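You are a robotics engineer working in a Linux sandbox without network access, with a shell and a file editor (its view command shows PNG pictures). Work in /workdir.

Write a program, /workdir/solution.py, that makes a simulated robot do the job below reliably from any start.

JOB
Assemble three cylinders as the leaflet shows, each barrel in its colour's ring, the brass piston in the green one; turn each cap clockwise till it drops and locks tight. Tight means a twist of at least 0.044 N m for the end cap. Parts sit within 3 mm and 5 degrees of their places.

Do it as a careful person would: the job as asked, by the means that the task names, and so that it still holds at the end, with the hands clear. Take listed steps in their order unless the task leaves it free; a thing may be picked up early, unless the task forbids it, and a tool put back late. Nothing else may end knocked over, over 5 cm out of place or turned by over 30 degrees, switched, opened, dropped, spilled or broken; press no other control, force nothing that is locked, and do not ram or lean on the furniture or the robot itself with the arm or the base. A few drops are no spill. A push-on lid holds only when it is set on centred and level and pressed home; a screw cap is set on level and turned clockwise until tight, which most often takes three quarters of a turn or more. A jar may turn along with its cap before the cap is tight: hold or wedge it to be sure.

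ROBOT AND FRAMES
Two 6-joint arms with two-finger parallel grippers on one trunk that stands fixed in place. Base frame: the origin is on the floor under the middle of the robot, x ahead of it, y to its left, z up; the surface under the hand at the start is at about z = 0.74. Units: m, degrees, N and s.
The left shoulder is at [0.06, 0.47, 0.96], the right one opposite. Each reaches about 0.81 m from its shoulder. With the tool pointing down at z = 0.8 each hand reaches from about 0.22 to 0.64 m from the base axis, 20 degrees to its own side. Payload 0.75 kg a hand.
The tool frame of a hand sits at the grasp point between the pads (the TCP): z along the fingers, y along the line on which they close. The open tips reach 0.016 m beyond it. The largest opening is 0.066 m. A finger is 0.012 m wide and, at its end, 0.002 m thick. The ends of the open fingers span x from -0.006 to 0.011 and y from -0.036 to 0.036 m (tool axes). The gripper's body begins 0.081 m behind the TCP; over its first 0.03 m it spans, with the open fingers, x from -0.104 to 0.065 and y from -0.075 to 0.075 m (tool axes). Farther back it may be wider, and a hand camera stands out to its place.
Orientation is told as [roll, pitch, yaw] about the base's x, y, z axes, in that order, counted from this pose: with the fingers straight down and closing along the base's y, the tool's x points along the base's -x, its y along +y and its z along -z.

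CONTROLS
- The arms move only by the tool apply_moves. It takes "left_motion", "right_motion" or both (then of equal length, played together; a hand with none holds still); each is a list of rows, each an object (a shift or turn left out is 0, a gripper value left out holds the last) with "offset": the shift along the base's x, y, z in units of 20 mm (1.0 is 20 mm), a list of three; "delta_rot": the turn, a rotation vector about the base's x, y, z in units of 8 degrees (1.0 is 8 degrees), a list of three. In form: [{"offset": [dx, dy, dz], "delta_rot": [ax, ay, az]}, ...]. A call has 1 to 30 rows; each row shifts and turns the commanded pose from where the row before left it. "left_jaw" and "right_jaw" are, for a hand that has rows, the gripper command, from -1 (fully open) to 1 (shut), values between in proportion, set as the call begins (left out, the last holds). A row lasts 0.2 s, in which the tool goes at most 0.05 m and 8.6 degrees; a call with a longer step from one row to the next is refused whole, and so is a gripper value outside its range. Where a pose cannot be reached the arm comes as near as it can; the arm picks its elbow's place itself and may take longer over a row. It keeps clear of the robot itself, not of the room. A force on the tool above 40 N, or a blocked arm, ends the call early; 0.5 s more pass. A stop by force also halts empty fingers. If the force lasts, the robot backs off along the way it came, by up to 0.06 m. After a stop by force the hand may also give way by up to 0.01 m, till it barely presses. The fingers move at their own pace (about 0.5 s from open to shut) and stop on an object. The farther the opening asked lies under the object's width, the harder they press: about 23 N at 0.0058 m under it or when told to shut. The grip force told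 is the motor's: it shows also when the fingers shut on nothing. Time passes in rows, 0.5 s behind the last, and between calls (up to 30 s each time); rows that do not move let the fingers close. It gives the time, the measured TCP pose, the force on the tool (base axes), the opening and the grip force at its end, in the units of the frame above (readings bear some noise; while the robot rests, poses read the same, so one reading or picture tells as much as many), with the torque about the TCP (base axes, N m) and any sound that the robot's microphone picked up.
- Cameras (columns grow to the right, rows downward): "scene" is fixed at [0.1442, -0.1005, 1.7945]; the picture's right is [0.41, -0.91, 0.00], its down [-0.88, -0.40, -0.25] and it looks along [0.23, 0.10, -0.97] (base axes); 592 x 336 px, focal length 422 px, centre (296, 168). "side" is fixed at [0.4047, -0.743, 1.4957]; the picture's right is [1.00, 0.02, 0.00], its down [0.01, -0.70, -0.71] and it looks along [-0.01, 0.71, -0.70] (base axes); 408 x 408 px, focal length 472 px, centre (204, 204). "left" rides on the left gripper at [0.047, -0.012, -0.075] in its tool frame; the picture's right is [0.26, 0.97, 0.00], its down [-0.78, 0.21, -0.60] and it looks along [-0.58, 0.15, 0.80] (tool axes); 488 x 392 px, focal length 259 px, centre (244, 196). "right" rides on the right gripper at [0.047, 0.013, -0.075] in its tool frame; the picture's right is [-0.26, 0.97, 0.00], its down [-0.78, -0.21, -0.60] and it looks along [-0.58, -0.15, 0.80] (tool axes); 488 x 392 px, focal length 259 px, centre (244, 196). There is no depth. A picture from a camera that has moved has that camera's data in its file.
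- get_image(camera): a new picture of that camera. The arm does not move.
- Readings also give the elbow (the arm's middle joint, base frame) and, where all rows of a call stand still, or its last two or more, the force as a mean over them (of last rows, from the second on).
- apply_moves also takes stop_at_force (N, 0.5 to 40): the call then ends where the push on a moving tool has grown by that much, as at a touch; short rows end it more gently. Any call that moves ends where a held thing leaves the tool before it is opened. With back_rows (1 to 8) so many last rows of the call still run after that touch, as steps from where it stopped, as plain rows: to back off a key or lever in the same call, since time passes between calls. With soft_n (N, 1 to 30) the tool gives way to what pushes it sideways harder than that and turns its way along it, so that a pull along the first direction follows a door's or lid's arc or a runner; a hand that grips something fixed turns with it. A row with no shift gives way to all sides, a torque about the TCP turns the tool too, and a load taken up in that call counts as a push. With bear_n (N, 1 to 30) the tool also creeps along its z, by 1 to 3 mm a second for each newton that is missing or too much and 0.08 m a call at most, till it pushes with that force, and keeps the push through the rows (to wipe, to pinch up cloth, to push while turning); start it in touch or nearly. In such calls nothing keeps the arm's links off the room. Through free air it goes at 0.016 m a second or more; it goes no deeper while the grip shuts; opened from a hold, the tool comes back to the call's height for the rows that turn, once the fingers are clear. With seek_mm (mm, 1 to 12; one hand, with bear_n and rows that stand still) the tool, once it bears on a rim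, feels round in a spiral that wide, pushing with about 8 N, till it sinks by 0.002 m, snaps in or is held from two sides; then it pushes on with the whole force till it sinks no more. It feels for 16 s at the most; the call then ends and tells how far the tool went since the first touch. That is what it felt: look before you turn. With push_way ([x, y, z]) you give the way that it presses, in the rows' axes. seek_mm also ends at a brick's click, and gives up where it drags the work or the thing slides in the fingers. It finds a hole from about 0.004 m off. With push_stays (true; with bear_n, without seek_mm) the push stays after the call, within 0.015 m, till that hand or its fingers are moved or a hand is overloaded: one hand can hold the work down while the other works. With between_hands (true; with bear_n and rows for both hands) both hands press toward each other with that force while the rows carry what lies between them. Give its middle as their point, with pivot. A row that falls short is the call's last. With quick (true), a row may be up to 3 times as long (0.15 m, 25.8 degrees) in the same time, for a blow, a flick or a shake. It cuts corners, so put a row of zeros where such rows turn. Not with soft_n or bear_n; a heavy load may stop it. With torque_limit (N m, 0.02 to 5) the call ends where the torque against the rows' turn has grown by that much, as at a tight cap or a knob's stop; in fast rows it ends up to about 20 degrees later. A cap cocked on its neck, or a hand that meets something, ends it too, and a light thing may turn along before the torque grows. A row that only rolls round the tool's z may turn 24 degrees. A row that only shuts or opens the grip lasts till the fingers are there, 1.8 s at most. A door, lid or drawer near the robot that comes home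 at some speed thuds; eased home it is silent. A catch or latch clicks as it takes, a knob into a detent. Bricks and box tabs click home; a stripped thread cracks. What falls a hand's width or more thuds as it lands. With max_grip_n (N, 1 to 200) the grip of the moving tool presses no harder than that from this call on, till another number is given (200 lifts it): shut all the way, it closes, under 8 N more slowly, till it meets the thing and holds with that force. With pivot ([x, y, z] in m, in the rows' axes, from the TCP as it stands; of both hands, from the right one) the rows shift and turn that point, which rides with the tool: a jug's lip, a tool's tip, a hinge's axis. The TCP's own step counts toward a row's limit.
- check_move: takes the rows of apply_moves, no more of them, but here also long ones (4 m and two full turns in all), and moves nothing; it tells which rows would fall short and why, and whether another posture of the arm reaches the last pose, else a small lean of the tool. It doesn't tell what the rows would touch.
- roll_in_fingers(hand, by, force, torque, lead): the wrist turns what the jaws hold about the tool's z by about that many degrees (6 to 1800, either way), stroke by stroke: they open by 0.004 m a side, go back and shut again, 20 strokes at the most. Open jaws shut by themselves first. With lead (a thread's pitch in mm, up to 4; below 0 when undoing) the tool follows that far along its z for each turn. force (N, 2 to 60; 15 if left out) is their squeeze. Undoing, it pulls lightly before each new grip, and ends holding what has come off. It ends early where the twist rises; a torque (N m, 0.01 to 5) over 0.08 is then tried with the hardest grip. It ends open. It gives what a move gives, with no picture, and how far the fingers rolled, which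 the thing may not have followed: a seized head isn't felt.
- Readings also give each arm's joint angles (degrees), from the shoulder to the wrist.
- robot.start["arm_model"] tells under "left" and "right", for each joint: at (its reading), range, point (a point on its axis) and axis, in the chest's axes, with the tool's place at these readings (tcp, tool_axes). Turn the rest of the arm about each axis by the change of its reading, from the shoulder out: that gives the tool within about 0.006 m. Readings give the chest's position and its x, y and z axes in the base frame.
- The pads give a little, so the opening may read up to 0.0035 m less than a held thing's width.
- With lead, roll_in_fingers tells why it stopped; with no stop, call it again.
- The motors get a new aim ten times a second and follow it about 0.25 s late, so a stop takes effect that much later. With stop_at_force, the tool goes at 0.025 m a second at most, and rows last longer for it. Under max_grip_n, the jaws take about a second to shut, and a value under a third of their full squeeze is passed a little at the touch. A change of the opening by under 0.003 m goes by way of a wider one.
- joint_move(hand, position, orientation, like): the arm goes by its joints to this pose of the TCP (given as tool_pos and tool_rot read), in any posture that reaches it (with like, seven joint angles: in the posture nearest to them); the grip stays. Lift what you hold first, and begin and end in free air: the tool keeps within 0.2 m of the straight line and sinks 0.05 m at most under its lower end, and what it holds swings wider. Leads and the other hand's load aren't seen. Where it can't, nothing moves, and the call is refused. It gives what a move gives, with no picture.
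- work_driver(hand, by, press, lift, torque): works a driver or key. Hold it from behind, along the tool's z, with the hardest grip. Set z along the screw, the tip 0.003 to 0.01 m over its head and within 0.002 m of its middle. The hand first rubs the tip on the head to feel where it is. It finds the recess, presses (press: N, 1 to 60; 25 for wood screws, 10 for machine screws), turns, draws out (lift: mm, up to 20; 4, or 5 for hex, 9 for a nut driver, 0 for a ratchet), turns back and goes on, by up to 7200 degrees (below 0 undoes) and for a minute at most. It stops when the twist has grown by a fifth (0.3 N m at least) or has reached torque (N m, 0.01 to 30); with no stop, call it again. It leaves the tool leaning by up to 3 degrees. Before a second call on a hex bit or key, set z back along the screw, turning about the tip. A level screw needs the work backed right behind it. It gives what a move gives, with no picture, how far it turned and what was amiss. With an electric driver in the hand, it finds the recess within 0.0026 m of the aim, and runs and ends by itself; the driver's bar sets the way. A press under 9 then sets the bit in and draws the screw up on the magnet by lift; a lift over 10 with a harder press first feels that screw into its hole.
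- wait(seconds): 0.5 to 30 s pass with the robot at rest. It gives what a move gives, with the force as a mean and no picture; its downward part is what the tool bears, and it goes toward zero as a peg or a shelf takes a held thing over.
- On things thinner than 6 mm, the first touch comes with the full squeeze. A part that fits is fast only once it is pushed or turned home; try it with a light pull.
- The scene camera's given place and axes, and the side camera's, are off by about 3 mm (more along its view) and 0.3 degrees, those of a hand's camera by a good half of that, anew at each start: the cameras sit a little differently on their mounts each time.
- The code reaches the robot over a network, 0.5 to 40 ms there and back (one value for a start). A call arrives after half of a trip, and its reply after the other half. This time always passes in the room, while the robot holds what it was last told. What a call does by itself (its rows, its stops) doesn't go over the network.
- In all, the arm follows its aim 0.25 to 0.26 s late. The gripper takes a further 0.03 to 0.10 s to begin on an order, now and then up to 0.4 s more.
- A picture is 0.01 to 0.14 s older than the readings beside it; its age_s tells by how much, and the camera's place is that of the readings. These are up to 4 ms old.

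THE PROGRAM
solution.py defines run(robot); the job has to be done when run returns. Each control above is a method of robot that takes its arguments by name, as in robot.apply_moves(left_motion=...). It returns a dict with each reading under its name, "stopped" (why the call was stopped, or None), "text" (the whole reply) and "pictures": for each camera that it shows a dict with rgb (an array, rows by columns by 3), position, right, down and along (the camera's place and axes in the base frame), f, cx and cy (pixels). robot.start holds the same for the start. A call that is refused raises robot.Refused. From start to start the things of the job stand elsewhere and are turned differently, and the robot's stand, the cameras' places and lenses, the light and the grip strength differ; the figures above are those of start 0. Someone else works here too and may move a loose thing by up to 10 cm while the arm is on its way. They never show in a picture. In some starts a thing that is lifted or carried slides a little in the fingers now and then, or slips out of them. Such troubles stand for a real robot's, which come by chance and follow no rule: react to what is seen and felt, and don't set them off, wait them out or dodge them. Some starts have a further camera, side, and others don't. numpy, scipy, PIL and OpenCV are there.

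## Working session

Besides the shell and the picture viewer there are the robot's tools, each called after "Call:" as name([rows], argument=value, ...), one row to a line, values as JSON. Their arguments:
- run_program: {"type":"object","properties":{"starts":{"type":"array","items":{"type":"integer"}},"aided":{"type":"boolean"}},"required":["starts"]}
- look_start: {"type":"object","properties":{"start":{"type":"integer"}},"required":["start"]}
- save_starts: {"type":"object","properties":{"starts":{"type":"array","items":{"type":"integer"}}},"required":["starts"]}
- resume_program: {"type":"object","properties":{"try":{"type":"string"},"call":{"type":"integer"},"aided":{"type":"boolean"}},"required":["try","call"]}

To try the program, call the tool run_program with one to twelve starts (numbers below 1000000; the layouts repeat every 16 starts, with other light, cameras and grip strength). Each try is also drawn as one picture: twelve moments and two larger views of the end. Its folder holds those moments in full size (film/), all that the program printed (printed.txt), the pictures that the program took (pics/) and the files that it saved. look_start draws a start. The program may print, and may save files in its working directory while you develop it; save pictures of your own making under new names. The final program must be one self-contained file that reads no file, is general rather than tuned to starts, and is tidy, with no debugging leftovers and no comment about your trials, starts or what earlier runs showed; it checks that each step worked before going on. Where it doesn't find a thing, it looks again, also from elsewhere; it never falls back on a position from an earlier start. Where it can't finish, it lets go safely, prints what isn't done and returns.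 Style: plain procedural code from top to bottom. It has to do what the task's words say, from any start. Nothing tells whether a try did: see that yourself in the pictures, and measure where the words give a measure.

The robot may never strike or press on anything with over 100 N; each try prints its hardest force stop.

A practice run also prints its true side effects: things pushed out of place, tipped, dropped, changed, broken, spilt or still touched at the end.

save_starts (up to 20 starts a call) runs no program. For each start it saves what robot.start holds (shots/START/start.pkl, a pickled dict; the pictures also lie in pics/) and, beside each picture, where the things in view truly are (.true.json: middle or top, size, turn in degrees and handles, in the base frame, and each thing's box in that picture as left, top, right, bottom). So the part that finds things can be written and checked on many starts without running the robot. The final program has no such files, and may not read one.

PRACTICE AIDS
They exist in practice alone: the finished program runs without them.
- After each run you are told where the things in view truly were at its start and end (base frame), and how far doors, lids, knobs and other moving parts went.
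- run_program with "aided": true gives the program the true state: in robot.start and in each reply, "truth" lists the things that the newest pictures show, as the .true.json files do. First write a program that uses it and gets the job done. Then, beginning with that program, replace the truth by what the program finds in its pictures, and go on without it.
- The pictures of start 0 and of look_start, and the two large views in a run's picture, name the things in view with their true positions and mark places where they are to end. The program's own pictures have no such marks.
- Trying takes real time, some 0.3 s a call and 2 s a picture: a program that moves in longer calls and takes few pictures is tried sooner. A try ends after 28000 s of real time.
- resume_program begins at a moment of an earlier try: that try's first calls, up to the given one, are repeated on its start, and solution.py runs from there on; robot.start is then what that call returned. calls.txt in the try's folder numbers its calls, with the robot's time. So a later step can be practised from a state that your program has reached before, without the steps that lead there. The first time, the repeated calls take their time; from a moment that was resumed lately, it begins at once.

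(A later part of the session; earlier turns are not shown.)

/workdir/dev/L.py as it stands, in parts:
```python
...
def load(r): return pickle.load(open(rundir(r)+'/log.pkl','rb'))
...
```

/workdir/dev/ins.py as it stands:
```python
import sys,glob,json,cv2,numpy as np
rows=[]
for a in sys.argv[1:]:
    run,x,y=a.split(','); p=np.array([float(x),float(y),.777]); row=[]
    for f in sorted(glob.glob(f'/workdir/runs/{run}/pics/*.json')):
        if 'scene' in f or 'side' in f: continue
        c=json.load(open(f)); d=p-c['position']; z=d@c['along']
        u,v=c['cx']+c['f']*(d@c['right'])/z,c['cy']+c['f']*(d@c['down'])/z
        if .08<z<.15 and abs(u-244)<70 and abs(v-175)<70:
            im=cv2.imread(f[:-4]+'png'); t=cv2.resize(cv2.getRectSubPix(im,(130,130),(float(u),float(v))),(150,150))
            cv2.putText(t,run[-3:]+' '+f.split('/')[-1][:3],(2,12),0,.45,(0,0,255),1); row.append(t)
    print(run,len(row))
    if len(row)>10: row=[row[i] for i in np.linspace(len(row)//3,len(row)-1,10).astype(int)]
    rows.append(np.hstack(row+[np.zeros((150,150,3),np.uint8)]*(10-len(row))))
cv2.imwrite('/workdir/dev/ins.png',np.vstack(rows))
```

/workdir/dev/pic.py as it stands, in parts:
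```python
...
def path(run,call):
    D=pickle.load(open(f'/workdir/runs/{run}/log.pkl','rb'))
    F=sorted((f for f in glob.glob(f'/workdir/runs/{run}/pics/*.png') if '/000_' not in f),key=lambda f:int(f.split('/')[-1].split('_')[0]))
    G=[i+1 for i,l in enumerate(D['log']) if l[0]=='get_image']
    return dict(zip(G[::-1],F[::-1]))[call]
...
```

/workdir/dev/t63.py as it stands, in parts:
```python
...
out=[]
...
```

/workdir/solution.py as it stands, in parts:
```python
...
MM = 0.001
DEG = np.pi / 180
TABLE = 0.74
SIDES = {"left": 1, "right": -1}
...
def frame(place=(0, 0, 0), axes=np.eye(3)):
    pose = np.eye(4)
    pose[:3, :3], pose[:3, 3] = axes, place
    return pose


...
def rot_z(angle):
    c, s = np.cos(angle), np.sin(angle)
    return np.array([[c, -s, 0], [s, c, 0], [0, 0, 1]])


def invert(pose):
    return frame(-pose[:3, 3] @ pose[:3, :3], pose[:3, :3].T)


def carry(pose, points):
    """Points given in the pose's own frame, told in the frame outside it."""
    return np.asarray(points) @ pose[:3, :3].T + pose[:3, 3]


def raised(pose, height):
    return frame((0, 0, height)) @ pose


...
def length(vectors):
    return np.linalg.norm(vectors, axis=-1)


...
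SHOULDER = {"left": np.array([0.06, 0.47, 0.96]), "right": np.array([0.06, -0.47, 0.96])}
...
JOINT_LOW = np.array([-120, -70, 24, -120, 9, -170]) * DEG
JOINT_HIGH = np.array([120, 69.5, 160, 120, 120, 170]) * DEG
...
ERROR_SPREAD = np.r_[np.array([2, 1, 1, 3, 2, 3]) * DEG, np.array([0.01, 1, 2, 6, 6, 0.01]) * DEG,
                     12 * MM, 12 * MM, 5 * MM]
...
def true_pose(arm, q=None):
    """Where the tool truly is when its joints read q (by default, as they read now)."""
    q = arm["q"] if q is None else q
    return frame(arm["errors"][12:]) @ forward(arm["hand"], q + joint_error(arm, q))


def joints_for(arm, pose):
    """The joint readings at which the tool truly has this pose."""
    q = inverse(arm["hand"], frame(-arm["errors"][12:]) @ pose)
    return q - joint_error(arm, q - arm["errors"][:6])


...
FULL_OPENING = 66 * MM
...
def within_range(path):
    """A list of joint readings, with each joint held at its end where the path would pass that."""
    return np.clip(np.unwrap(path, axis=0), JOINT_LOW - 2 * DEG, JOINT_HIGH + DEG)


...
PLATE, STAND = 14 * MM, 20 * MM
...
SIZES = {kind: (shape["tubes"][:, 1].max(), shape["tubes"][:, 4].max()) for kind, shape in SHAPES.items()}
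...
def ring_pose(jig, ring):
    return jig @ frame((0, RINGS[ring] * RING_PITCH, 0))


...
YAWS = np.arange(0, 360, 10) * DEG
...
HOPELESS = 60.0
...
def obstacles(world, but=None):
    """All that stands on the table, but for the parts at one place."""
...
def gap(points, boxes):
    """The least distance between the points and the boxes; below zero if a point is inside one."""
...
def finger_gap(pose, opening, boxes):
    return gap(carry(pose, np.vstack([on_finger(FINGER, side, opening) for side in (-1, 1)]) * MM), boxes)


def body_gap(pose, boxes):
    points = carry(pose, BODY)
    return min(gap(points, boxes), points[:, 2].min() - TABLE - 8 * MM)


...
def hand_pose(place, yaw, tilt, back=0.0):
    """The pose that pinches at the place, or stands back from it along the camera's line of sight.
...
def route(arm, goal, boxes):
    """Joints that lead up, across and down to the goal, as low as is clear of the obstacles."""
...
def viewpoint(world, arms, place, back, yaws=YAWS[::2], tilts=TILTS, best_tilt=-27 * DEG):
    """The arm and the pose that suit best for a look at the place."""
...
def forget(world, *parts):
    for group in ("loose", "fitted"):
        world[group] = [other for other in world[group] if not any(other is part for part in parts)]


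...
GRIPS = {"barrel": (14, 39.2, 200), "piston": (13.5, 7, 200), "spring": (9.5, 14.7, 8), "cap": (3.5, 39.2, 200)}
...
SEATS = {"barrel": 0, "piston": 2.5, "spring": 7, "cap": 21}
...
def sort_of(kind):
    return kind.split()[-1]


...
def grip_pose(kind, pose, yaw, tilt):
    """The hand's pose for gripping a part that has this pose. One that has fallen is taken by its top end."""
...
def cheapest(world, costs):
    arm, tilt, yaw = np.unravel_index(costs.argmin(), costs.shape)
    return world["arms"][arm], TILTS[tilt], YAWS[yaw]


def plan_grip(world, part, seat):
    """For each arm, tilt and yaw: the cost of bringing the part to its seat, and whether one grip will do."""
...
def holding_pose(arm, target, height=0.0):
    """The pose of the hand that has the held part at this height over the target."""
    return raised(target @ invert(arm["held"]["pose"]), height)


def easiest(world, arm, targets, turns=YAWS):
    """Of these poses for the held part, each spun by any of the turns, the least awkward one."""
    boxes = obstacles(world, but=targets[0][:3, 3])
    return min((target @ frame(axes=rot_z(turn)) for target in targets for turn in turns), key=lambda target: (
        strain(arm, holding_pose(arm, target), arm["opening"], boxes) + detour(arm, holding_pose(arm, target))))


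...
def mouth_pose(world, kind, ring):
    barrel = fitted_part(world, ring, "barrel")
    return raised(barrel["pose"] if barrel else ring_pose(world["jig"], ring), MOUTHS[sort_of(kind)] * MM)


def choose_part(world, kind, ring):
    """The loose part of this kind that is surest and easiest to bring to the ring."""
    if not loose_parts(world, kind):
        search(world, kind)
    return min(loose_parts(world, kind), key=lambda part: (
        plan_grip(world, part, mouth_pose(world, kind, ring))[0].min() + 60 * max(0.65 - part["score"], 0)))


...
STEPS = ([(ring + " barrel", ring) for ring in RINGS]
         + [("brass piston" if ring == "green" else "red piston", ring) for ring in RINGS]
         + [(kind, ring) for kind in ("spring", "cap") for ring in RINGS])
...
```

Call:
run_program(starts=[500008,500009,500010,500011,500012,500013,500014,500015])

```text
start 500008: the program ran to its end; ended at 1048 s after 798 calls; force stops 0; side effects: none; picture: runs/067_start500008/film.png
truly, at the start (base frame, m): wide-bore barrel middle [0.428, 0.194, 0.752], turned -62.0 degrees; large piston middle [0.569, -0.061, 0.751], turned -128.0 degrees; coil spring middle [0.371, -0.024, 0.748], turned -176.0 degrees; narrow-bore barrel middle [0.382, 0.034, 0.752], turned 59.0 degrees; small piston middle [0.589, -0.159, 0.751], turned 53.0 degrees; coil spring middle [0.501, -0.171, 0.748], turned -50.0 degrees; wide-bore barrel middle [0.409, -0.086, 0.752], turned 164.0 degrees; large piston middle [0.54, -0.162, 0.751], turned 165.0 degrees; coil spring middle [0.438, -0.326, 0.748], turned -55.0 degrees; end cap middle [0.311, -0.188, 0.764], turned -69.0 degrees; end cap middle [0.332, -0.242, 0.764], turned -34.0 degrees; end cap middle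 [0.352, -0.297, 0.764], turned 1.0 degrees; cap stand middle [0.332, -0.242, 0.752], turned -69.0 degrees; small parts tray middle [0.52, -0.275, 0.744], turned -90.0 degrees
truly, at the end (base frame, m): wide-bore barrel middle [0.47, 0.05, 0.766], turned -83.0 degrees; large piston middle [0.471, 0.049, 0.767], turned 111.0 degrees; coil spring middle [0.471, 0.05, 0.769], turned 79.0 degrees; narrow-bore barrel middle [0.47, -0.03, 0.766], turned -47.0 degrees; small piston middle [0.47, -0.03, 0.767], turned -44.0 degrees; coil spring middle [0.471, -0.108, 0.769], turned -175.0 degrees; wide-bore barrel middle [0.47, -0.11, 0.766], turned -17.0 degrees; large piston middle [0.47, -0.109, 0.767], turned 36.0 degrees; coil spring middle [0.469, -0.031, 0.769], turned -16.0 degrees; end cap middle [0.47, 0.05, 0.779], turned -79.0 degrees; end cap middle [0.47, -0.11, 0.779], turned 107.0 degrees; end cap middle [0.47, -0.03, 0.779], turned -46.0 degrees; red tape gun middle [0.459, 0.469, 0.769], turned 10.0 degrees; black lead middle [0.378, -0.525, 0.743]; black plug middle [0.505, -0.501, 0.746], turned -90.0 degrees; black plug middle [0.505, -0.549, 0.746], turned -90.0 degrees
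truly, parts that move: brown carton right bottom flap turns from 90 (shut) to 0 (open) degrees: -0 at the start, -0 to -0 on the way, -0 at the end; brown carton back bottom flap turns from 90 (shut) to 0 (open) degrees: 0 at the start, 0 to 0 on the way, 0 at the end; brown carton right wall turns from 90 (shut) to 0 (open) degrees: 2 at the start, 2 to 2 on the way, 2 at the end

start 500009: the program ran to its end; ended at 903 s after 688 calls; force stops 0; side effects: none; picture: runs/067_start500009/film.png
truly, at the start (base frame, m): wide-bore barrel middle [0.598, 0.338, 0.752], turned -121.0 degrees; large piston middle [0.293, -0.039, 0.751], turned -56.0 degrees; coil spring middle [0.392, -0.13, 0.748], turned 160.0 degrees; narrow-bore barrel middle [0.36, -0.017, 0.752], turned -38.0 degrees; small piston middle [0.566, -0.073, 0.751], turned -62.0 degrees; coil spring middle [0.54, -0.029, 0.748], turned -175.0 degrees; wide-bore barrel middle [0.381, 0.094, 0.752], turned -7.0 degrees; large piston middle [0.449, -0.17, 0.754], turned -148.0 degrees; coil spring middle [0.59, -0.147, 0.748], turned 107.0 degrees; end cap middle [0.364, -0.19, 0.764], turned -114.0 degrees; end cap middle [0.341, -0.243, 0.764], turned -79.0 degrees; end cap middle [0.318, -0.297, 0.764], turned -44.0 degrees; cap stand middle [0.341, -0.243, 0.752], turned -114.0 degrees; small parts tray middle [0.52, -0.275, 0.744], turned -90.0 degrees; leaflet middle [0.731, -0.134, 0.873], turned -95.0 degrees; red tape gun middle [0.459, 0.469, 0.769], turned 10.0 degrees
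truly, at the end (base frame, m): wide-bore barrel middle [0.469, 0.05, 0.766], turned 72.0 degrees; large piston middle [0.469, 0.05, 0.767], turned 168.0 degrees; coil spring middle [0.469, 0.051, 0.769], turned 151.0 degrees; narrow-bore barrel middle [0.47, -0.03, 0.766], turned -162.0 degrees; small piston middle [0.469, -0.03, 0.767], turned -165.0 degrees; coil spring middle [0.469, -0.109, 0.769], turned 51.0 degrees; wide-bore barrel middle [0.47, -0.11, 0.766], turned -171.0 degrees; large piston middle [0.469, -0.11, 0.767], turned 57.0 degrees; coil spring middle [0.47, -0.031, 0.769], turned 5.0 degrees; end cap middle [0.47, -0.03, 0.779], turned -46.0 degrees; end cap middle [0.469, 0.05, 0.779], turned -165.0 degrees; end cap middle [0.47, -0.11, 0.779], turned -170.0 degrees; red tape gun middle [0.459, 0.469, 0.769], turned 10.0 degrees; black lead middle [0.378, -0.525, 0.743]; black plug middle [0.505, -0.501, 0.746], turned -90.0 degrees; black plug middle [0.505, -0.549, 0.746], turned -90.0 degrees
truly, parts that move: brown carton right wall turns from 90 (shut) to 0 (open) degrees: 2 at the start, 2 to 2 on the way, 2 at the end; brown carton right bottom flap turns from 90 (shut) to 0 (open) degrees: -0 at the start, -0 to -0 on the way, -0 at the end; brown carton back bottom flap turns from 90 (shut) to 0 (open) degrees: 0 at the start, 0 to 0 on the way, 0 at the end

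start 500010: the program ran to its end; ended at 920 s after 702 calls; force stops 0; side effects: none; picture: runs/067_start500010/film.png
truly, at the start (base frame, m): wide-bore barrel middle [0.537, 0.06, 0.752], turned 130.0 degrees; large piston middle [0.415, -0.14, 0.751], turned 113.0 degrees; coil spring middle [0.589, -0.24, 0.748], turned 28.0 degrees; narrow-bore barrel middle [0.372, 0.158, 0.752], turned -30.0 degrees; small piston middle [0.327, -0.111, 0.751], turned -144.0 degrees; coil spring middle [0.691, -0.235, 0.748], turned 41.0 degrees; wide-bore barrel middle [0.316, -0.06, 0.752], turned -8.0 degrees; large piston middle [0.517, -0.163, 0.751], turned -164.0 degrees; coil spring middle [0.545, -0.082, 0.748], turned 59.0 degrees; end cap middle [0.364, -0.197, 0.764], turned -110.0 degrees; end cap middle [0.344, -0.251, 0.764], turned -75.0 degrees; end cap middle [0.324, -0.306, 0.764], turned -40.0 degrees; cap stand middle [0.344, -0.251, 0.752], turned -110.0 degrees; small parts tray middle [0.52, -0.275, 0.744], turned -90.0 degrees; red tape gun middle [0.459, 0.469, 0.769], turned 10.0 degrees; leaflet middle [0.73, 0.042, 0.873], turned -87.0 degrees
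truly, at the end (base frame, m): wide-bore barrel middle [0.47, 0.05, 0.766], turned -19.0 degrees; large piston middle [0.47, -0.11, 0.767], turned -27.0 degrees; coil spring middle [0.471, -0.03, 0.769], turned -85.0 degrees; narrow-bore barrel middle [0.47, -0.03, 0.766], turned 50.0 degrees; small piston middle [0.47, -0.03, 0.767], turned 174.0 degrees; coil spring middle [0.47, -0.109, 0.769], turned -14.0 degrees; wide-bore barrel middle [0.47, -0.11, 0.766], turned -92.0 degrees; large piston middle [0.47, 0.05, 0.767], turned 23.0 degrees; end cap middle [0.47, -0.11, 0.779], turned 27.0 degrees; end cap middle [0.47, -0.03, 0.779], turned -58.0 degrees; end cap middle [0.47, 0.05, 0.779], turned -139.0 degrees; red tape gun middle [0.459, 0.469, 0.769], turned 10.0 degrees; black lead middle [0.378, -0.525, 0.743]; black plug middle [0.505, -0.501, 0.746], turned -90.0 degrees; black plug middle [0.505, -0.549, 0.746], turned -90.0 degrees; cap stand middle [0.344, -0.251, 0.752], turned -110.0 degrees
truly, parts that move: brown carton right wall turns from 90 (shut) to 0 (open) degrees: 2 at the start, 2 to 2 on the way, 2 at the end; brown carton right bottom flap turns from 90 (shut) to 0 (open) degrees: -0 at the start, -0 to -0 on the way, -0 at the end; brown carton back bottom flap turns from 90 (shut) to 0 (open) degrees: 0 at the start, 0 to 0 on the way, 0 at the end

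start 500011: the program ran to its end; ended at 1135 s after 850 calls; force stops 0; side effects: none; picture: runs/067_start500011/film.png
truly, at the start (base frame, m): wide-bore barrel middle [0.601, 0.026, 0.752], turned -43.0 degrees; large piston middle [0.364, 0.081, 0.751], turned -100.0 degrees; coil spring middle [0.479, -0.068, 0.748], turned -14.0 degrees; narrow-bore barrel middle [0.433, 0.115, 0.752], turned 66.0 degrees; small piston middle [0.68, -0.235, 0.751], turned 164.0 degrees; wide-bore barrel middle [0.598, 0.235, 0.752], turned -15.0 degrees; large piston middle [0.408, -0.043, 0.751], turned -13.0 degrees; coil spring middle [0.597, -0.042, 0.748], turned -123.0 degrees; end cap middle [0.426, -0.104, 0.764], turned -91.0 degrees; end cap middle [0.424, -0.162, 0.764], turned -56.0 degrees; end cap middle [0.423, -0.22, 0.764], turned -21.0 degrees; cap stand middle [0.424, -0.162, 0.752], turned -91.0 degrees; small parts tray middle [0.57, -0.175, 0.744], turned -90.0 degrees; black lead middle [0.428, -0.425, 0.743]; red tape gun middle [0.509, 0.569, 0.769], turned 10.0 degrees; black plug middle [0.555, -0.401, 0.746], turned -90.0 degrees
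truly, at the end (base frame, m): wide-bore barrel middle [0.52, 0.15, 0.766], turned -105.0 degrees; large piston middle [0.52, 0.151, 0.767], turned 173.0 degrees; coil spring middle [0.521, 0.069, 0.769], turned -68.0 degrees; narrow-bore barrel middle [0.52, 0.07, 0.766], turned 62.0 degrees; small piston middle [0.521, 0.07, 0.767], turned 98.0 degrees; wide-bore barrel middle [0.52, -0.01, 0.766], turned -62.0 degrees; large piston middle [0.52, -0.009, 0.767], turned -114.0 degrees; coil spring middle [0.519, -0.01, 0.769], turned -155.0 degrees; end cap middle [0.52, 0.15, 0.779], turned 131.0 degrees; end cap middle [0.52, -0.01, 0.779], turned -62.0 degrees; end cap middle [0.52, 0.07, 0.779], turned -56.0 degrees; black lead middle [0.428, -0.425, 0.743]; blue lead middle [0.429, -0.575, 0.743]; red tape gun middle [0.509, 0.569, 0.769], turned 10.0 degrees; black plug middle [0.555, -0.449, 0.746], turned -90.0 degrees; black plug middle [0.555, -0.401, 0.746], turned -90.0 degrees

start 500012: the program ran to its end; ended at 988 s after 731 calls; force stops 0; side effects: none; picture: runs/067_start500012/film.png
truly, at the start (base frame, m): wide-bore barrel middle [0.269, 0.268, 0.752], turned 118.0 degrees; large piston middle [0.25, -0.283, 0.751], turned -1.0 degrees; coil spring middle [0.326, -0.094, 0.748], turned -52.0 degrees; narrow-bore barrel middle [0.285, 0.102, 0.752], turned 163.0 degrees; small piston middle [0.544, -0.081, 0.751], turned -173.0 degrees; coil spring middle [0.235, -0.108, 0.748], turned 166.0 degrees; wide-bore barrel middle [0.512, -0.026, 0.752], turned 76.0 degrees; large piston middle [0.498, -0.14, 0.751], turned -143.0 degrees; coil spring middle [0.319, -0.138, 0.748], turned -176.0 degrees; end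 cap middle [0.334, -0.205, 0.764], turned -84.0 degrees; end cap middle [0.34, -0.262, 0.764], turned -49.0 degrees; end cap middle [0.346, -0.32, 0.764], turned -14.0 degrees; cap stand middle [0.34, -0.262, 0.752], turned -84.0 degrees; small parts tray middle [0.47, -0.275, 0.744], turned -90.0 degrees; red tape gun middle [0.409, 0.469, 0.769], turned 10.0 degrees; leaflet middle [0.722, -0.017, 0.873], turned -94.0 degrees
truly, at the end (base frame, m): wide-bore barrel middle [0.42, 0.05, 0.766], turned 60.0 degrees; large piston middle [0.421, 0.05, 0.767], turned 120.0 degrees; coil spring middle [0.42, -0.03, 0.769], turned -179.0 degrees; narrow-bore barrel middle [0.419, -0.03, 0.766], turned 166.0 degrees; small piston middle [0.42, -0.031, 0.767], turned 65.0 degrees; wide-bore barrel middle [0.42, -0.11, 0.766], turned -38.0 degrees; large piston middle [0.419, -0.11, 0.767], turned 98.0 degrees; coil spring middle [0.422, 0.05, 0.769], turned -74.0 degrees; end cap middle [0.419, -0.03, 0.779], turned -74.0 degrees; end cap middle [0.42, -0.11, 0.779], turned -157.0 degrees; end cap middle [0.42, 0.05, 0.779], turned 53.0 degrees; red tape gun middle [0.409, 0.469, 0.769], turned 10.0 degrees; black lead middle [0.328, -0.525, 0.743]; black plug middle [0.455, -0.501, 0.746], turned -90.0 degrees; black plug middle [0.455, -0.549, 0.746], turned -90.0 degrees; cap stand middle [0.338, -0.264, 0.752], turned -84.0 degrees
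truly, parts that move: brown carton back wall turns from 90 (shut) to 0 (open) degrees: 178 at the start, 178 to 178 on the way, 178 at the end; brown carton right wall turns from 90 (shut) to 0 (open) degrees: 2 at the start, 2 to 2 on the way, 2 at the end

start 500013: the program ran to its end; ended at 1180 s after 853 calls; force stops 0; side effects: none; picture: runs/067_start500013/film.png
truly, at the start (base frame, m): wide-bore barrel middle [0.36, 0.049, 0.752], turned 174.0 degrees; large piston middle [0.419, -0.09, 0.751], turned -153.0 degrees; coil spring middle [0.334, -0.228, 0.748], turned 120.0 degrees; narrow-bore barrel middle [0.556, 0.323, 0.752], turned 10.0 degrees; small piston middle [0.573, -0.01, 0.751], turned 113.0 degrees; coil spring middle [0.698, -0.237, 0.748], turned 75.0 degrees; wide-bore barrel middle [0.332, -0.114, 0.752], turned -168.0 degrees; large piston middle [0.545, -0.055, 0.751], turned 132.0 degrees; coil spring middle [0.607, -0.07, 0.748], turned -156.0 degrees; end cap middle [0.4, -0.221, 0.764], turned -93.0 degrees; end cap middle [0.398, -0.279, 0.764], turned -58.0 degrees; end cap middle [0.395, -0.337, 0.764], turned -23.0 degrees; cap stand middle [0.398, -0.279, 0.752], turned -93.0 degrees; small parts tray middle [0.52, -0.275, 0.744], turned -90.0 degrees; red tape gun middle [0.459, 0.469, 0.769], turned 10.0 degrees; leaflet middle [0.754, 0.033, 0.873], turned -91.0 degrees
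truly, at the end (base frame, m): wide-bore barrel middle [0.47, 0.05, 0.766], turned 148.0 degrees; large piston middle [0.469, -0.11, 0.767], turned 61.0 degrees; coil spring middle [0.471, 0.051, 0.769], turned 140.0 degrees; narrow-bore barrel middle [0.47, -0.031, 0.766], turned -86.0 degrees; small piston middle [0.47, -0.031, 0.767], turned -21.0 degrees; coil spring middle [0.468, -0.109, 0.769], turned 2.0 degrees; wide-bore barrel middle [0.469, -0.11, 0.766], turned 119.0 degrees; large piston middle [0.47, 0.05, 0.767], turned -18.0 degrees; coil spring middle [0.469, -0.031, 0.769], turned 89.0 degrees; end cap middle [0.47, -0.031, 0.779], turned 159.0 degrees; end cap middle [0.47, 0.05, 0.779], turned -85.0 degrees; end cap middle [0.469, -0.11, 0.779], turned 123.0 degrees; red tape gun middle [0.459, 0.469, 0.769], turned 10.0 degrees; black lead middle [0.378, -0.525, 0.743]; black plug middle [0.505, -0.501, 0.746], turned -90.0 degrees; cap stand middle [0.397, -0.279, 0.752], turned -93.0 degrees
truly, parts that move: brown carton right wall turns from 90 (shut) to 0 (open) degrees: 2 at the start, 2 to 2 on the way, 2 at the end; brown carton right bottom flap turns from 90 (shut) to 0 (open) degrees: -0 at the start, -0 to -0 on the way, -0 at the end

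start 500014: the program ran to its end; ended at 996 s after 707 calls; force stops 0; side effects: none; picture: runs/067_start500014/film.png
truly, at the start (base frame, m): wide-bore barrel middle [0.477, 0.202, 0.752], turned 64.0 degrees; large piston middle [0.28, 0.051, 0.751], turned 146.0 degrees; coil spring middle [0.303, -0.291, 0.748], turned 162.0 degrees; narrow-bore barrel middle [0.491, 0.126, 0.752], turned -34.0 degrees; small piston middle [0.604, -0.254, 0.751], turned -156.0 degrees; coil spring middle [0.284, -0.002, 0.748], turned -43.0 degrees; wide-bore barrel middle [0.345, 0.023, 0.752], turned 33.0 degrees; large piston middle [0.471, -0.067, 0.751], turned 82.0 degrees; coil spring middle [0.581, -0.315, 0.748], turned -4.0 degrees; end cap middle [0.362, -0.127, 0.764], turned -121.0 degrees; end cap middle [0.332, -0.177, 0.764], turned -86.0 degrees; end cap middle [0.303, -0.227, 0.764], turned -51.0 degrees; cap stand middle [0.332, -0.177, 0.752], turned -121.0 degrees; small parts tray middle [0.47, -0.225, 0.744], turned -90.0 degrees; leaflet middle [0.667, -0.011, 0.873], turned -94.0 degrees; black plug middle [0.455, -0.451, 0.746], turned -90.0 degrees
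truly, at the end (base frame, m): wide-bore barrel middle [0.421, 0.1, 0.766], turned -102.0 degrees; large piston middle [0.421, 0.1, 0.767], turned 23.0 degrees; coil spring middle [0.421, 0.019, 0.769], turned -20.0 degrees; narrow-bore barrel middle [0.42, 0.02, 0.766], turned 1.0 degrees; small piston middle [0.421, 0.019, 0.767], turned -117.0 degrees; coil spring middle [0.421, 0.1, 0.769], turned -180.0 degrees; wide-bore barrel middle [0.42, -0.06, 0.766], turned -126.0 degrees; large piston middle [0.42, -0.06, 0.767], turned -47.0 degrees; coil spring middle [0.42, -0.059, 0.769], turned -114.0 degrees; end cap middle [0.421, 0.1, 0.779], turned 141.0 degrees; end cap middle [0.42, 0.02, 0.779], turned 4.0 degrees; end cap middle [0.42, -0.06, 0.779], turned 114.0 degrees; red tape gun middle [0.409, 0.519, 0.769], turned 10.0 degrees; black lead middle [0.328, -0.475, 0.743]; black plug middle [0.455, -0.451, 0.746], turned -90.0 degrees; black plug middle [0.455, -0.499, 0.746], turned -90.0 degrees

start 500015: the program ran to its end; ended at 958 s after 725 calls; force stops 0; side effects: none; picture: runs/067_start500015/film.png
truly, at the start (base frame, m): wide-bore barrel middle [0.57, 0.069, 0.752], turned -6.0 degrees; large piston middle [0.38, -0.104, 0.751], turned 11.0 degrees; coil spring middle [0.571, -0.153, 0.748], turned -126.0 degrees; narrow-bore barrel middle [0.41, -0.166, 0.752], turned -135.0 degrees; small piston middle [0.612, -0.396, 0.751], turned -16.0 degrees; coil spring middle [0.352, -0.037, 0.748], turned 47.0 degrees; wide-bore barrel middle [0.416, 0.126, 0.752], turned 161.0 degrees; large piston middle [0.394, 0.027, 0.751], turned -177.0 degrees; coil spring middle [0.286, -0.142, 0.748], turned 44.0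 degrees; end cap middle [0.403, -0.28, 0.764], turned -88.0 degrees; end cap middle [0.405, -0.338, 0.764], turned -53.0 degrees; end cap middle [0.407, -0.396, 0.764], turned -18.0 degrees; cap stand middle [0.405, -0.338, 0.752], turned -88.0 degrees; small parts tray middle [0.52, -0.325, 0.744], turned -90.0 degrees; black lead middle [0.378, -0.575, 0.743]; black plug middle [0.505, -0.551, 0.746], turned -90.0 degrees
truly, at the end (base frame, m): wide-bore barrel middle [0.47, 0.0, 0.766], turned -119.0 degrees; large piston middle [0.47, 0.0, 0.767], turned 176.0 degrees; coil spring middle [0.47, -0.08, 0.769], turned 124.0 degrees; narrow-bore barrel middle [0.47, -0.08, 0.766], turned 22.0 degrees; small piston middle [0.469, -0.08, 0.767], turned -103.0 degrees; coil spring middle [0.47, -0.162, 0.769], turned -96.0 degrees; wide-bore barrel middle [0.47, -0.159, 0.766], turned 86.0 degrees; large piston middle [0.47, -0.16, 0.767], turned 25.0 degrees; coil spring middle [0.47, 0.001, 0.769], turned 179.0 degrees; end cap middle [0.47, 0.0, 0.779], turned 0.0 degrees; end cap middle [0.47, -0.159, 0.779], turned -152.0 degrees; end cap middle [0.47, -0.08, 0.779], turned 25.0 degrees; red tape gun middle [0.459, 0.419, 0.769], turned 10.0 degrees; cap stand middle [0.405, -0.338, 0.752], turned -88.0 degrees; black lead middle [0.378, -0.575, 0.743]; black plug middle [0.505, -0.551, 0.746], turned -90.0 degrees
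truly, parts that move: brown carton right bottom flap turns from 90 (shut) to 0 (open) degrees: -0 at the start, -0 to -0 on the way, -0 at the end; brown carton right wall turns from 90 (shut) to 0 (open) degrees: 2 at the start, 2 to 2 on the way, 2 at the end; brown carton back bottom flap turns from 90 (shut) to 0 (open) degrees: 0 at the start, 0 to 0 on the way, 0 at the end
```

```bash
cd /workdir; cat runs/067_*/printed.txt | wc -c; python3 dev/ins.py 066_start500000,0.47,0 066_start500001,0.52,0 066_start500001,0.52,-0.08 066_start500001,0.52,-0.16 066_start500002,0.47,0.02 066_start500003,0.42,-0.16 066_start500007,0.37,-0.21 067_start500010,0.47,0.05 067_start500011,0.52,0.15 067_start500012,0.42,-0.11
```

```text
0
066_start500000 16
066_start500001 14
066_start500001 12
066_start500001 20
066_start500002 14
066_start500003 16
066_start500007 16
067_start500010 13
067_start500011 15
067_start500012 19
```

View /workdir/dev/ins.png

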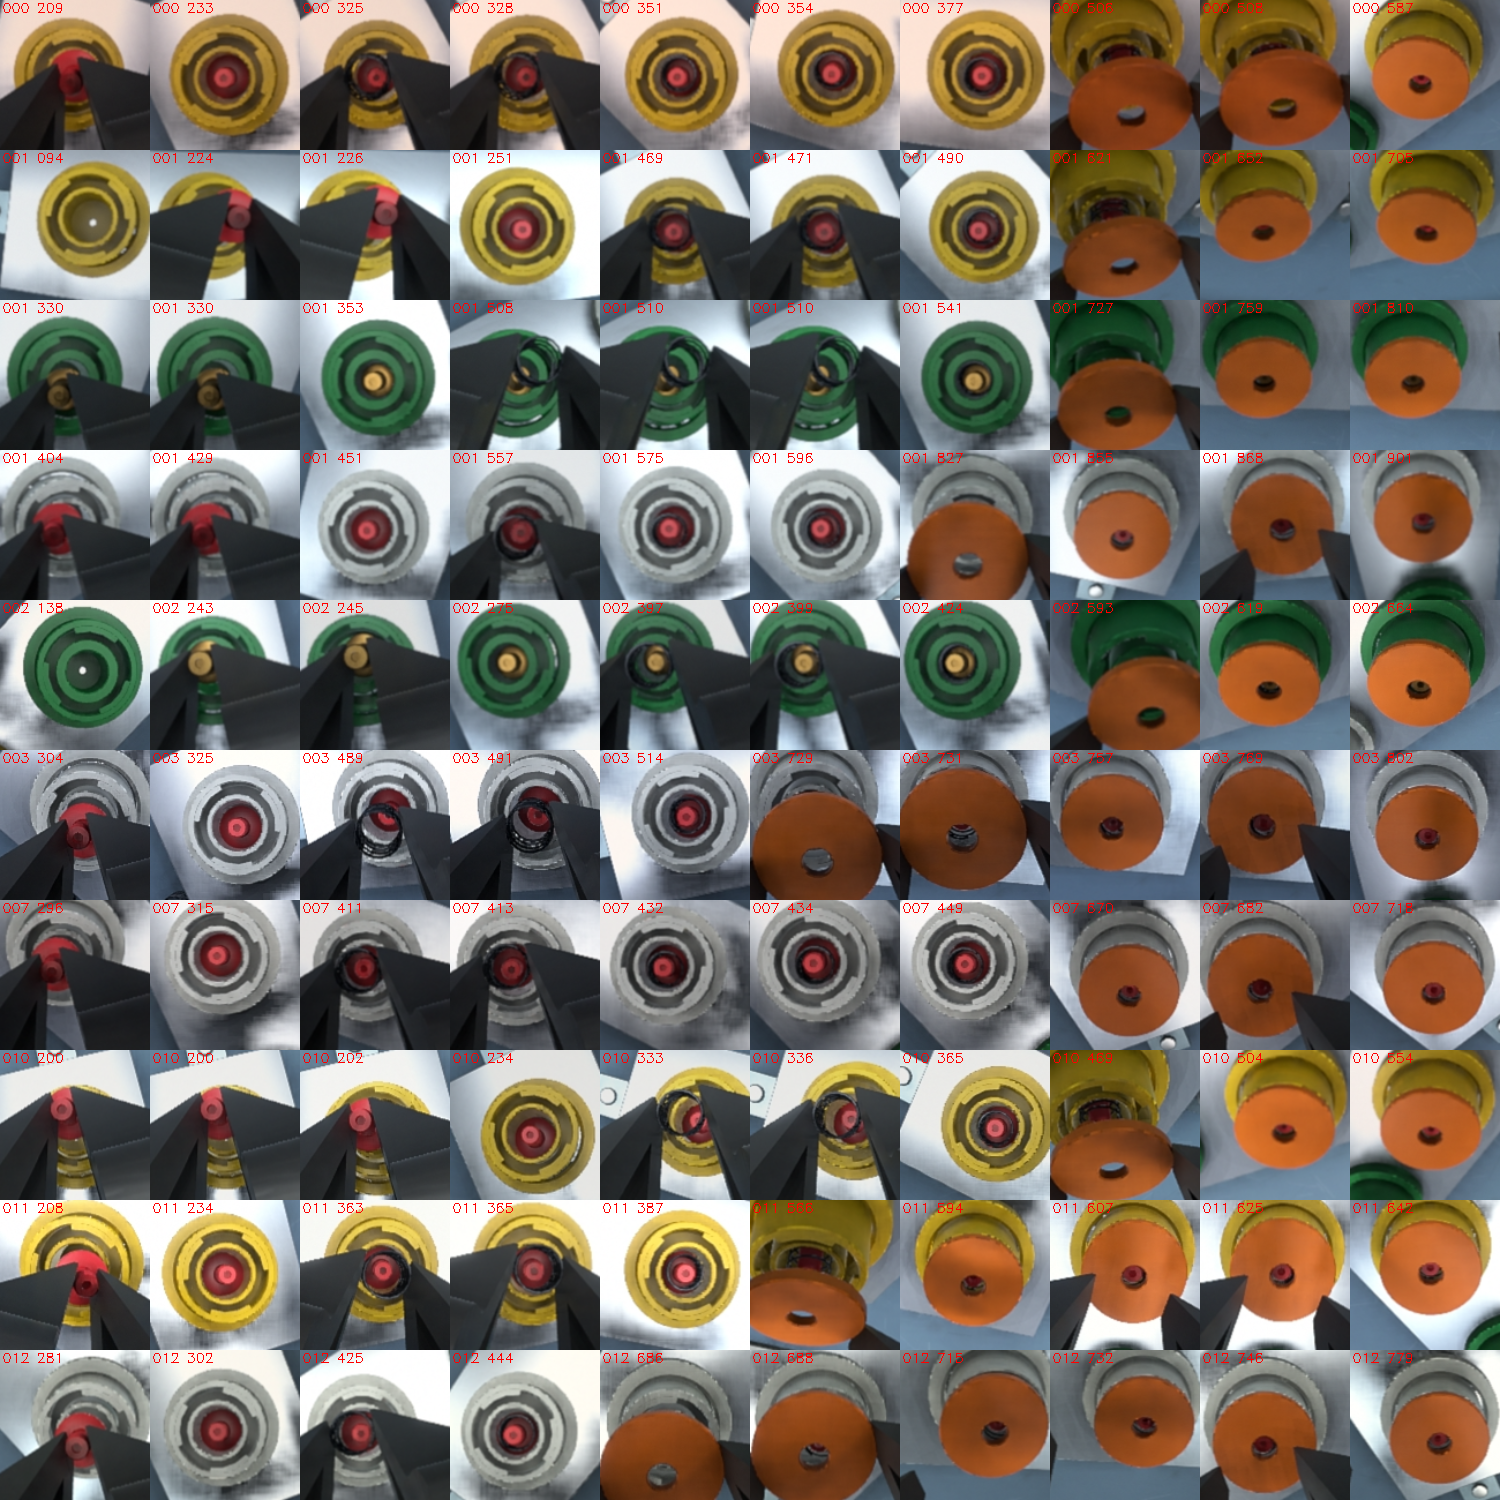

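```bash
cd /workdir; ls runs/067_start500013; sed -n '60,66p' runs/067_start500013/calls.txt | cut -c1-330; grep -ciE "thud|left the|leaves|slip|stopp|refus" runs/06[67]_*/calls.txt
```

```text
calls.txt
film
film.png
pics
printed.txt
solution.py
60 127.7 s apply_moves
61 129.3 s apply_moves
62 129.3 s get_image
63 133.9 s apply_moves
64 135.1 s apply_moves
65 135.1 s get_image
66 136.9 s apply_moves
runs/066_start500000/calls.txt:0
runs/066_start500001/calls.txt:0
runs/066_start500002/calls.txt:0
runs/066_start500003/calls.txt:0
runs/066_start500004/calls.txt:0
runs/066_start500005/calls.txt:0
runs/066_start500006/calls.txt:0
runs/066_start500007/calls.txt:0
runs/067_start500008/calls.txt:0
runs/067_start500009/calls.txt:0
runs/067_start500010/calls.txt:0
runs/067_start500011/calls.txt:0
runs/067_start500012/calls.txt:0
runs/067_start500013/calls.txt:0
runs/067_start500014/calls.txt:0
runs/067_start500015/calls.txt:0
```

View /workdir/runs/067_start500013/film.png

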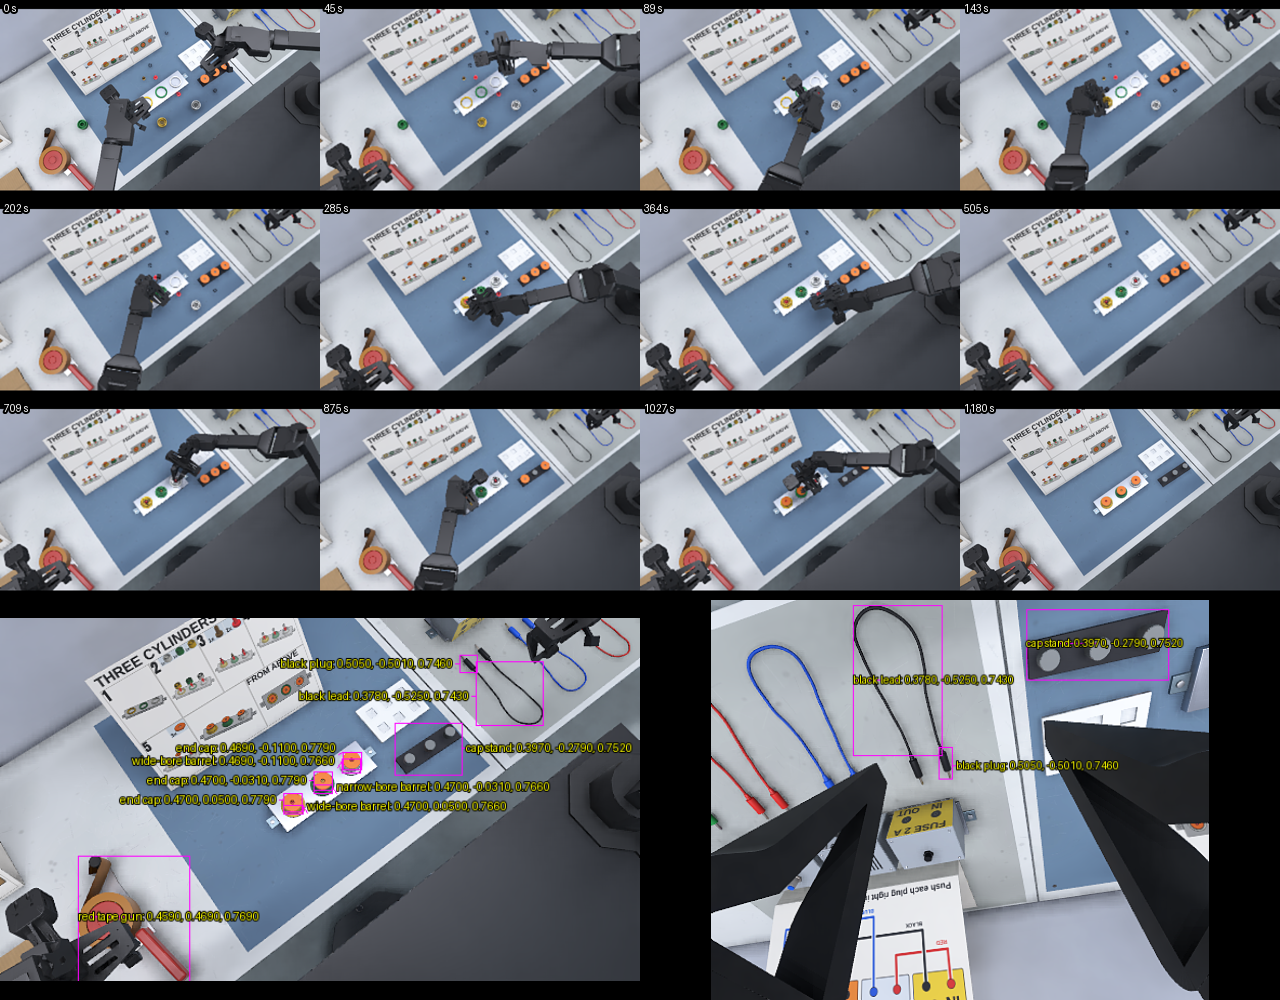

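```bash
cd /workdir; for d in runs/06[67]_*; do echo $d $(grep joint_move $d/calls.txt | awk '{print $1}' | tr '\n' ' ') "| pics" $(grep -c get_image $d/calls.txt); done; ls runs/067_start500013/film | head -20; md5sum solution.py runs/067_start500013/solution.py
```

```text
runs/066_start500000 1 3 | pics 104
runs/066_start500001 1 3 | pics 123
runs/066_start500002 1 3 | pics 104
runs/066_start500003 1 3 | pics 106
runs/066_start500004 1 3 | pics 114
runs/066_start500005 1 3 | pics 103
runs/066_start500006 1 3 | pics 102
runs/066_start500007 1 3 202 | pics 107
runs/067_start500008 1 3 | pics 109
runs/067_start500009 1 3 | pics 102
runs/067_start500010 1 3 | pics 101
runs/067_start500011 1 3 | pics 115
runs/067_start500012 1 3 | pics 106
runs/067_start500013 1 3 | pics 123
runs/067_start500014 1 3 | pics 106
runs/067_start500015 1 3 | pics 103
00_0s.png
01_45s.png
02_89s.png
03_143s.png
04_202s.png
05_285s.png
06_364s.png
07_505s.png
08_709s.png
09_875s.png
10_1027s.png
11_1180s.png
9215297e4e9b452080f46be9a37a2c50  solution.py
9215297e4e9b452080f46be9a37a2c50  runs/067_start500013/solution.py
```

```bash
cd /workdir; sed -n '190,216p' runs/066_start500007/calls.txt | tr '\n' ';'; python3 - <<'EOF'
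import glob,cv2,numpy as np,os,json
F=[f for f in sorted(glob.glob('/workdir/runs/066_start500007/pics/*.png')) if 205<=int(os.path.basename(f)[:3])<=300]
ims=[]
for f in F[:16]:
    c=json.load(open(f[:-3]+'json'))
    im=cv2.resize(cv2.imread(f),(366,294)); cv2.putText(im,os.path.basename(f)+' %.2f %.2f %.2f'%tuple(c['position']),(3,15),0,.5,(0,255,255),1); ims.append(im)
ims+=[ims[0]*0]*(-len(ims)%4)
cv2.imwrite('/workdir/v/a.png',np.vstack([np.hstack(ims[i:i+4]) for i in range(0,len(ims),4)]))
EOF
```

```text
190 279.9 s get_image;191 283.9 s apply_moves;192 283.9 s get_image;193 286.4 s apply_moves;194 286.4 s get_image;195 288.6 s apply_moves;196 289.3 s apply_moves;197 290.1 s apply_moves;198 292.4 s apply_moves;199 294.1 s apply_moves;200 294.1 s get_image;201 295.1 s apply_moves;202 295.8 s joint_move;203 296.5 s apply_moves;204 298.2 s apply_moves;205 300.7 s apply_moves;206 303.3 s apply_moves;207 303.3 s get_image;208 308.8 s apply_moves;209 308.8 s get_image;210 311.4 s apply_moves;211 311.4 s get_image;212 313.6 s apply_moves;213 314.4 s apply_moves;214 316.9 s apply_moves;215 318.6 s apply_moves;216 318.6 s get_image;
```

View /workdir/v/a.png

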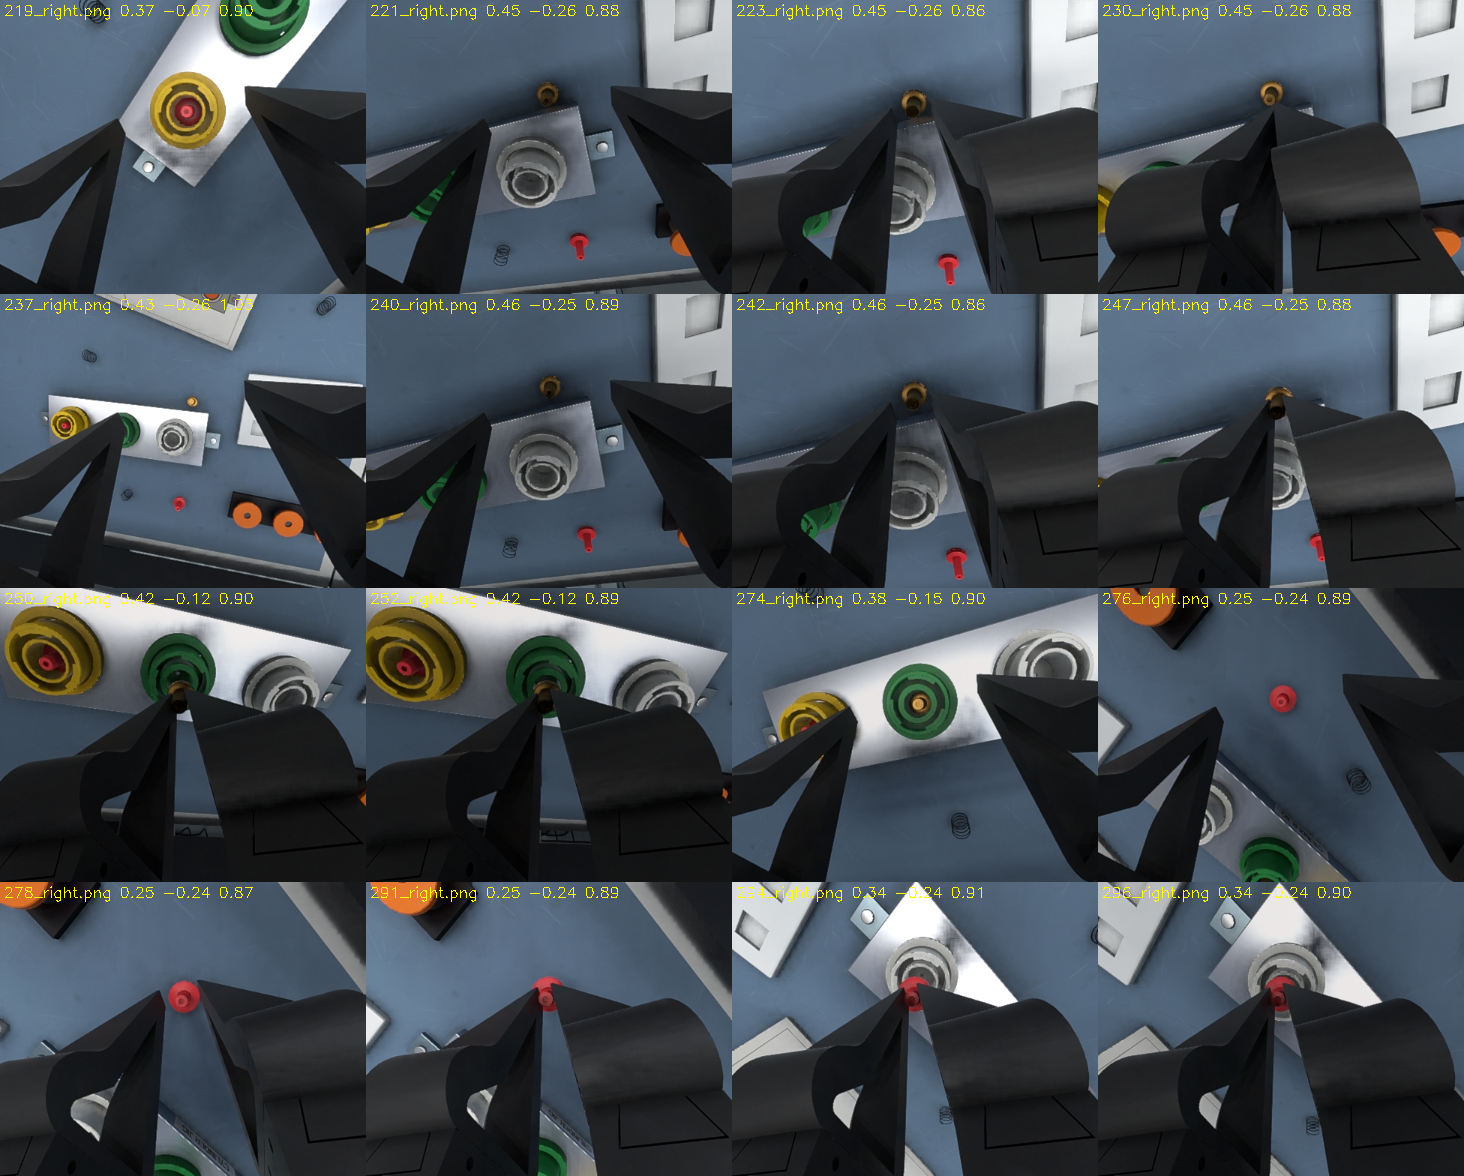

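```bash
cd /workdir/dev; grep -l "random\|default_rng" *.py | tr '\n' ' '; nproc; cat > fuzz.py <<'EOF'
import sys
exec(open('/workdir/solution.py').read())
np.set_printoptions(precision=2,suppress=True,linewidth=200)
from multiprocessing import Pool
def one(seed):
    rng=np.random.default_rng(seed); out=[]
    jx=rng.choice([.37,.42,.47,.52]); jy=rng.choice([-.13,-.08,-.03,.02,.07])
    jig=frame((jx,jy,TABLE+PLATE))
    arms=[]
    for h in SIDES:
        a={'hand':h,'errors':ERROR_SPREAD*rng.normal(size=15)*.6,'held':None,'parked':True,'shunned':[],'opening':FULL_OPENING}
        a['q']=a['aim']=joints_for(a,hand_pose(np.array([0.36,0.44*SIDES[h],TABLE+.29]),0,0)); arms.append(a)
    w={'arms':arms,'jig':jig,'leaflet':frame((jx+rng.uniform(.245,.3),jy+rng.uniform(-.1,.07),TABLE),rot_z(rng.uniform(-15,8)*DEG)),'stand':[],'loose':[],'fitted':[],'relays':0}
    c=np.array([jx-rng.uniform(.04,.16),jy-rng.uniform(.19,.26),TABLE+STAND]); d=rot_z(rng.uniform(-120,-68)*DEG)[:,0]
    for k in (-1,0,1):
        p=frame(c+k*.058*d,rot_z(rng.uniform(0,6.3))); w['stand'].append(p); w['loose'].append({'kind':'cap','pose':p,'score':1,'lugs known':True})
    for kind in [k for k,_ in STEPS if k!='cap']:
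        while True:
            p=np.array([jx+rng.uniform(-.19,.25),jy+(rng.uniform(-.1,.37) if 'barrel' in kind else rng.uniform(-.32,.18)),TABLE])
            if gap(p[None],obstacles(w))>SIZES[kind][0]+.002 and all(length(o['pose'][:2,3]-p[:2])>SIZES[kind][0]+SIZES[o['kind']][0]+.02 for o in w['loose']) and min(length(p[:2]-SHOULDER[h][:2]) for h in SIDES)<.72: break
        w['loose'].append({'kind':kind,'pose':frame(p,rot_z(rng.uniform(0,6.3))),'score':1})
    def go(a,goal,tag):
        for o in arms:
            if o is not a and not o['parked']:
                o['parked']=True; mv(o,hand_pose(np.array([0.36,0.44*SIDES[o['hand']],TABLE+.29]),0,0),'park')
        a['parked']=False; mv(a,goal,tag)
    def mv(a,goal,tag):
        b=obstacles(w); path=route(a,goal,b)
        if path is None: out.append(('NONE',seed,tag))
        else:
            ex=max(np.max(JOINT_LOW-path),np.max(path-JOINT_HIGH))/DEG
            room=min(min(finger_gap(true_pose(a,q),a['opening'],b),body_gap(true_pose(a,q),b)) for q in within_range(path)[1:-1])
            if ex>6 or room<0: out.append(('tight',seed,tag,round(ex),round(room/MM)))
        a['q']=a['aim']=joints_for(a,goal)
    for kind,ring in STEPS:
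        part=choose_part(w,kind,ring); seat=mouth_pose(w,kind,ring)
        if kind=='cap':
            a,pose=viewpoint(w,arms,carry(part['pose'],(0,0,16*MM)),.03,tilts=np.array([30,35,40])*DEG,best_tilt=40*DEG)
            if a is None: out.append(('NOVIEW',seed,kind,part['pose'][:2,3],jx,jy))
            else: go(a,pose,'lugs')
        costs,direct=plan_grip(w,part,seat)
        if costs.min()>=HOPELESS: out.append(('HOPELESS',seed,kind,part['pose'][:2,3],jx,jy,'leaf',carry(invert(w['leaflet']),part['pose'][:3,3])[:2]))
        else:
            a,t,y=cheapest(w,costs); g=grip_pose(kind,part['pose'],y,t); go(a,raised(g,.04*np.cos(t)),'take '+kind)
            if direct.ravel()[costs.argmin()]:
                forget(w,part); a['held']=dict(part,pose=invert(g)@part['pose']); a['opening']=GRIPS[sort_of(kind)][1]*MM
                m=easiest(w,a,[seat],YAWS[::12 if kind=='cap' else 1]); go(a,holding_pose(a,m,.022),'give '+kind); a['held']=None; a['opening']=FULL_OPENING
        forget(w,part); w['fitted'].append(dict(kind=kind,ring=ring,pose=raised(ring_pose(jig,ring),SEATS[sort_of(kind)]*MM)@frame(axes=rot_z(rng.uniform(0,6))),done=True))
        a,pose=viewpoint(w,arms,carry(ring_pose(jig,ring),(0,0,.023)),.03); go(a,pose,'inspect')
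    return out
if __name__=='__main__':
    with Pool(int(sys.argv[3])) as P:
        for o in P.imap_unordered(one,range(int(sys.argv[1]),int(sys.argv[2]))):
            for x in o: print(*x,flush=True)
EOF
export OMP_NUM_THREADS=1 OPENBLAS_NUM_THREADS=1; time timeout 560 python3 fuzz.py 0 16 $(nproc)
```

```text
2
real	3m22.787s
user	3m22.166s
sys	0m0.123s
```

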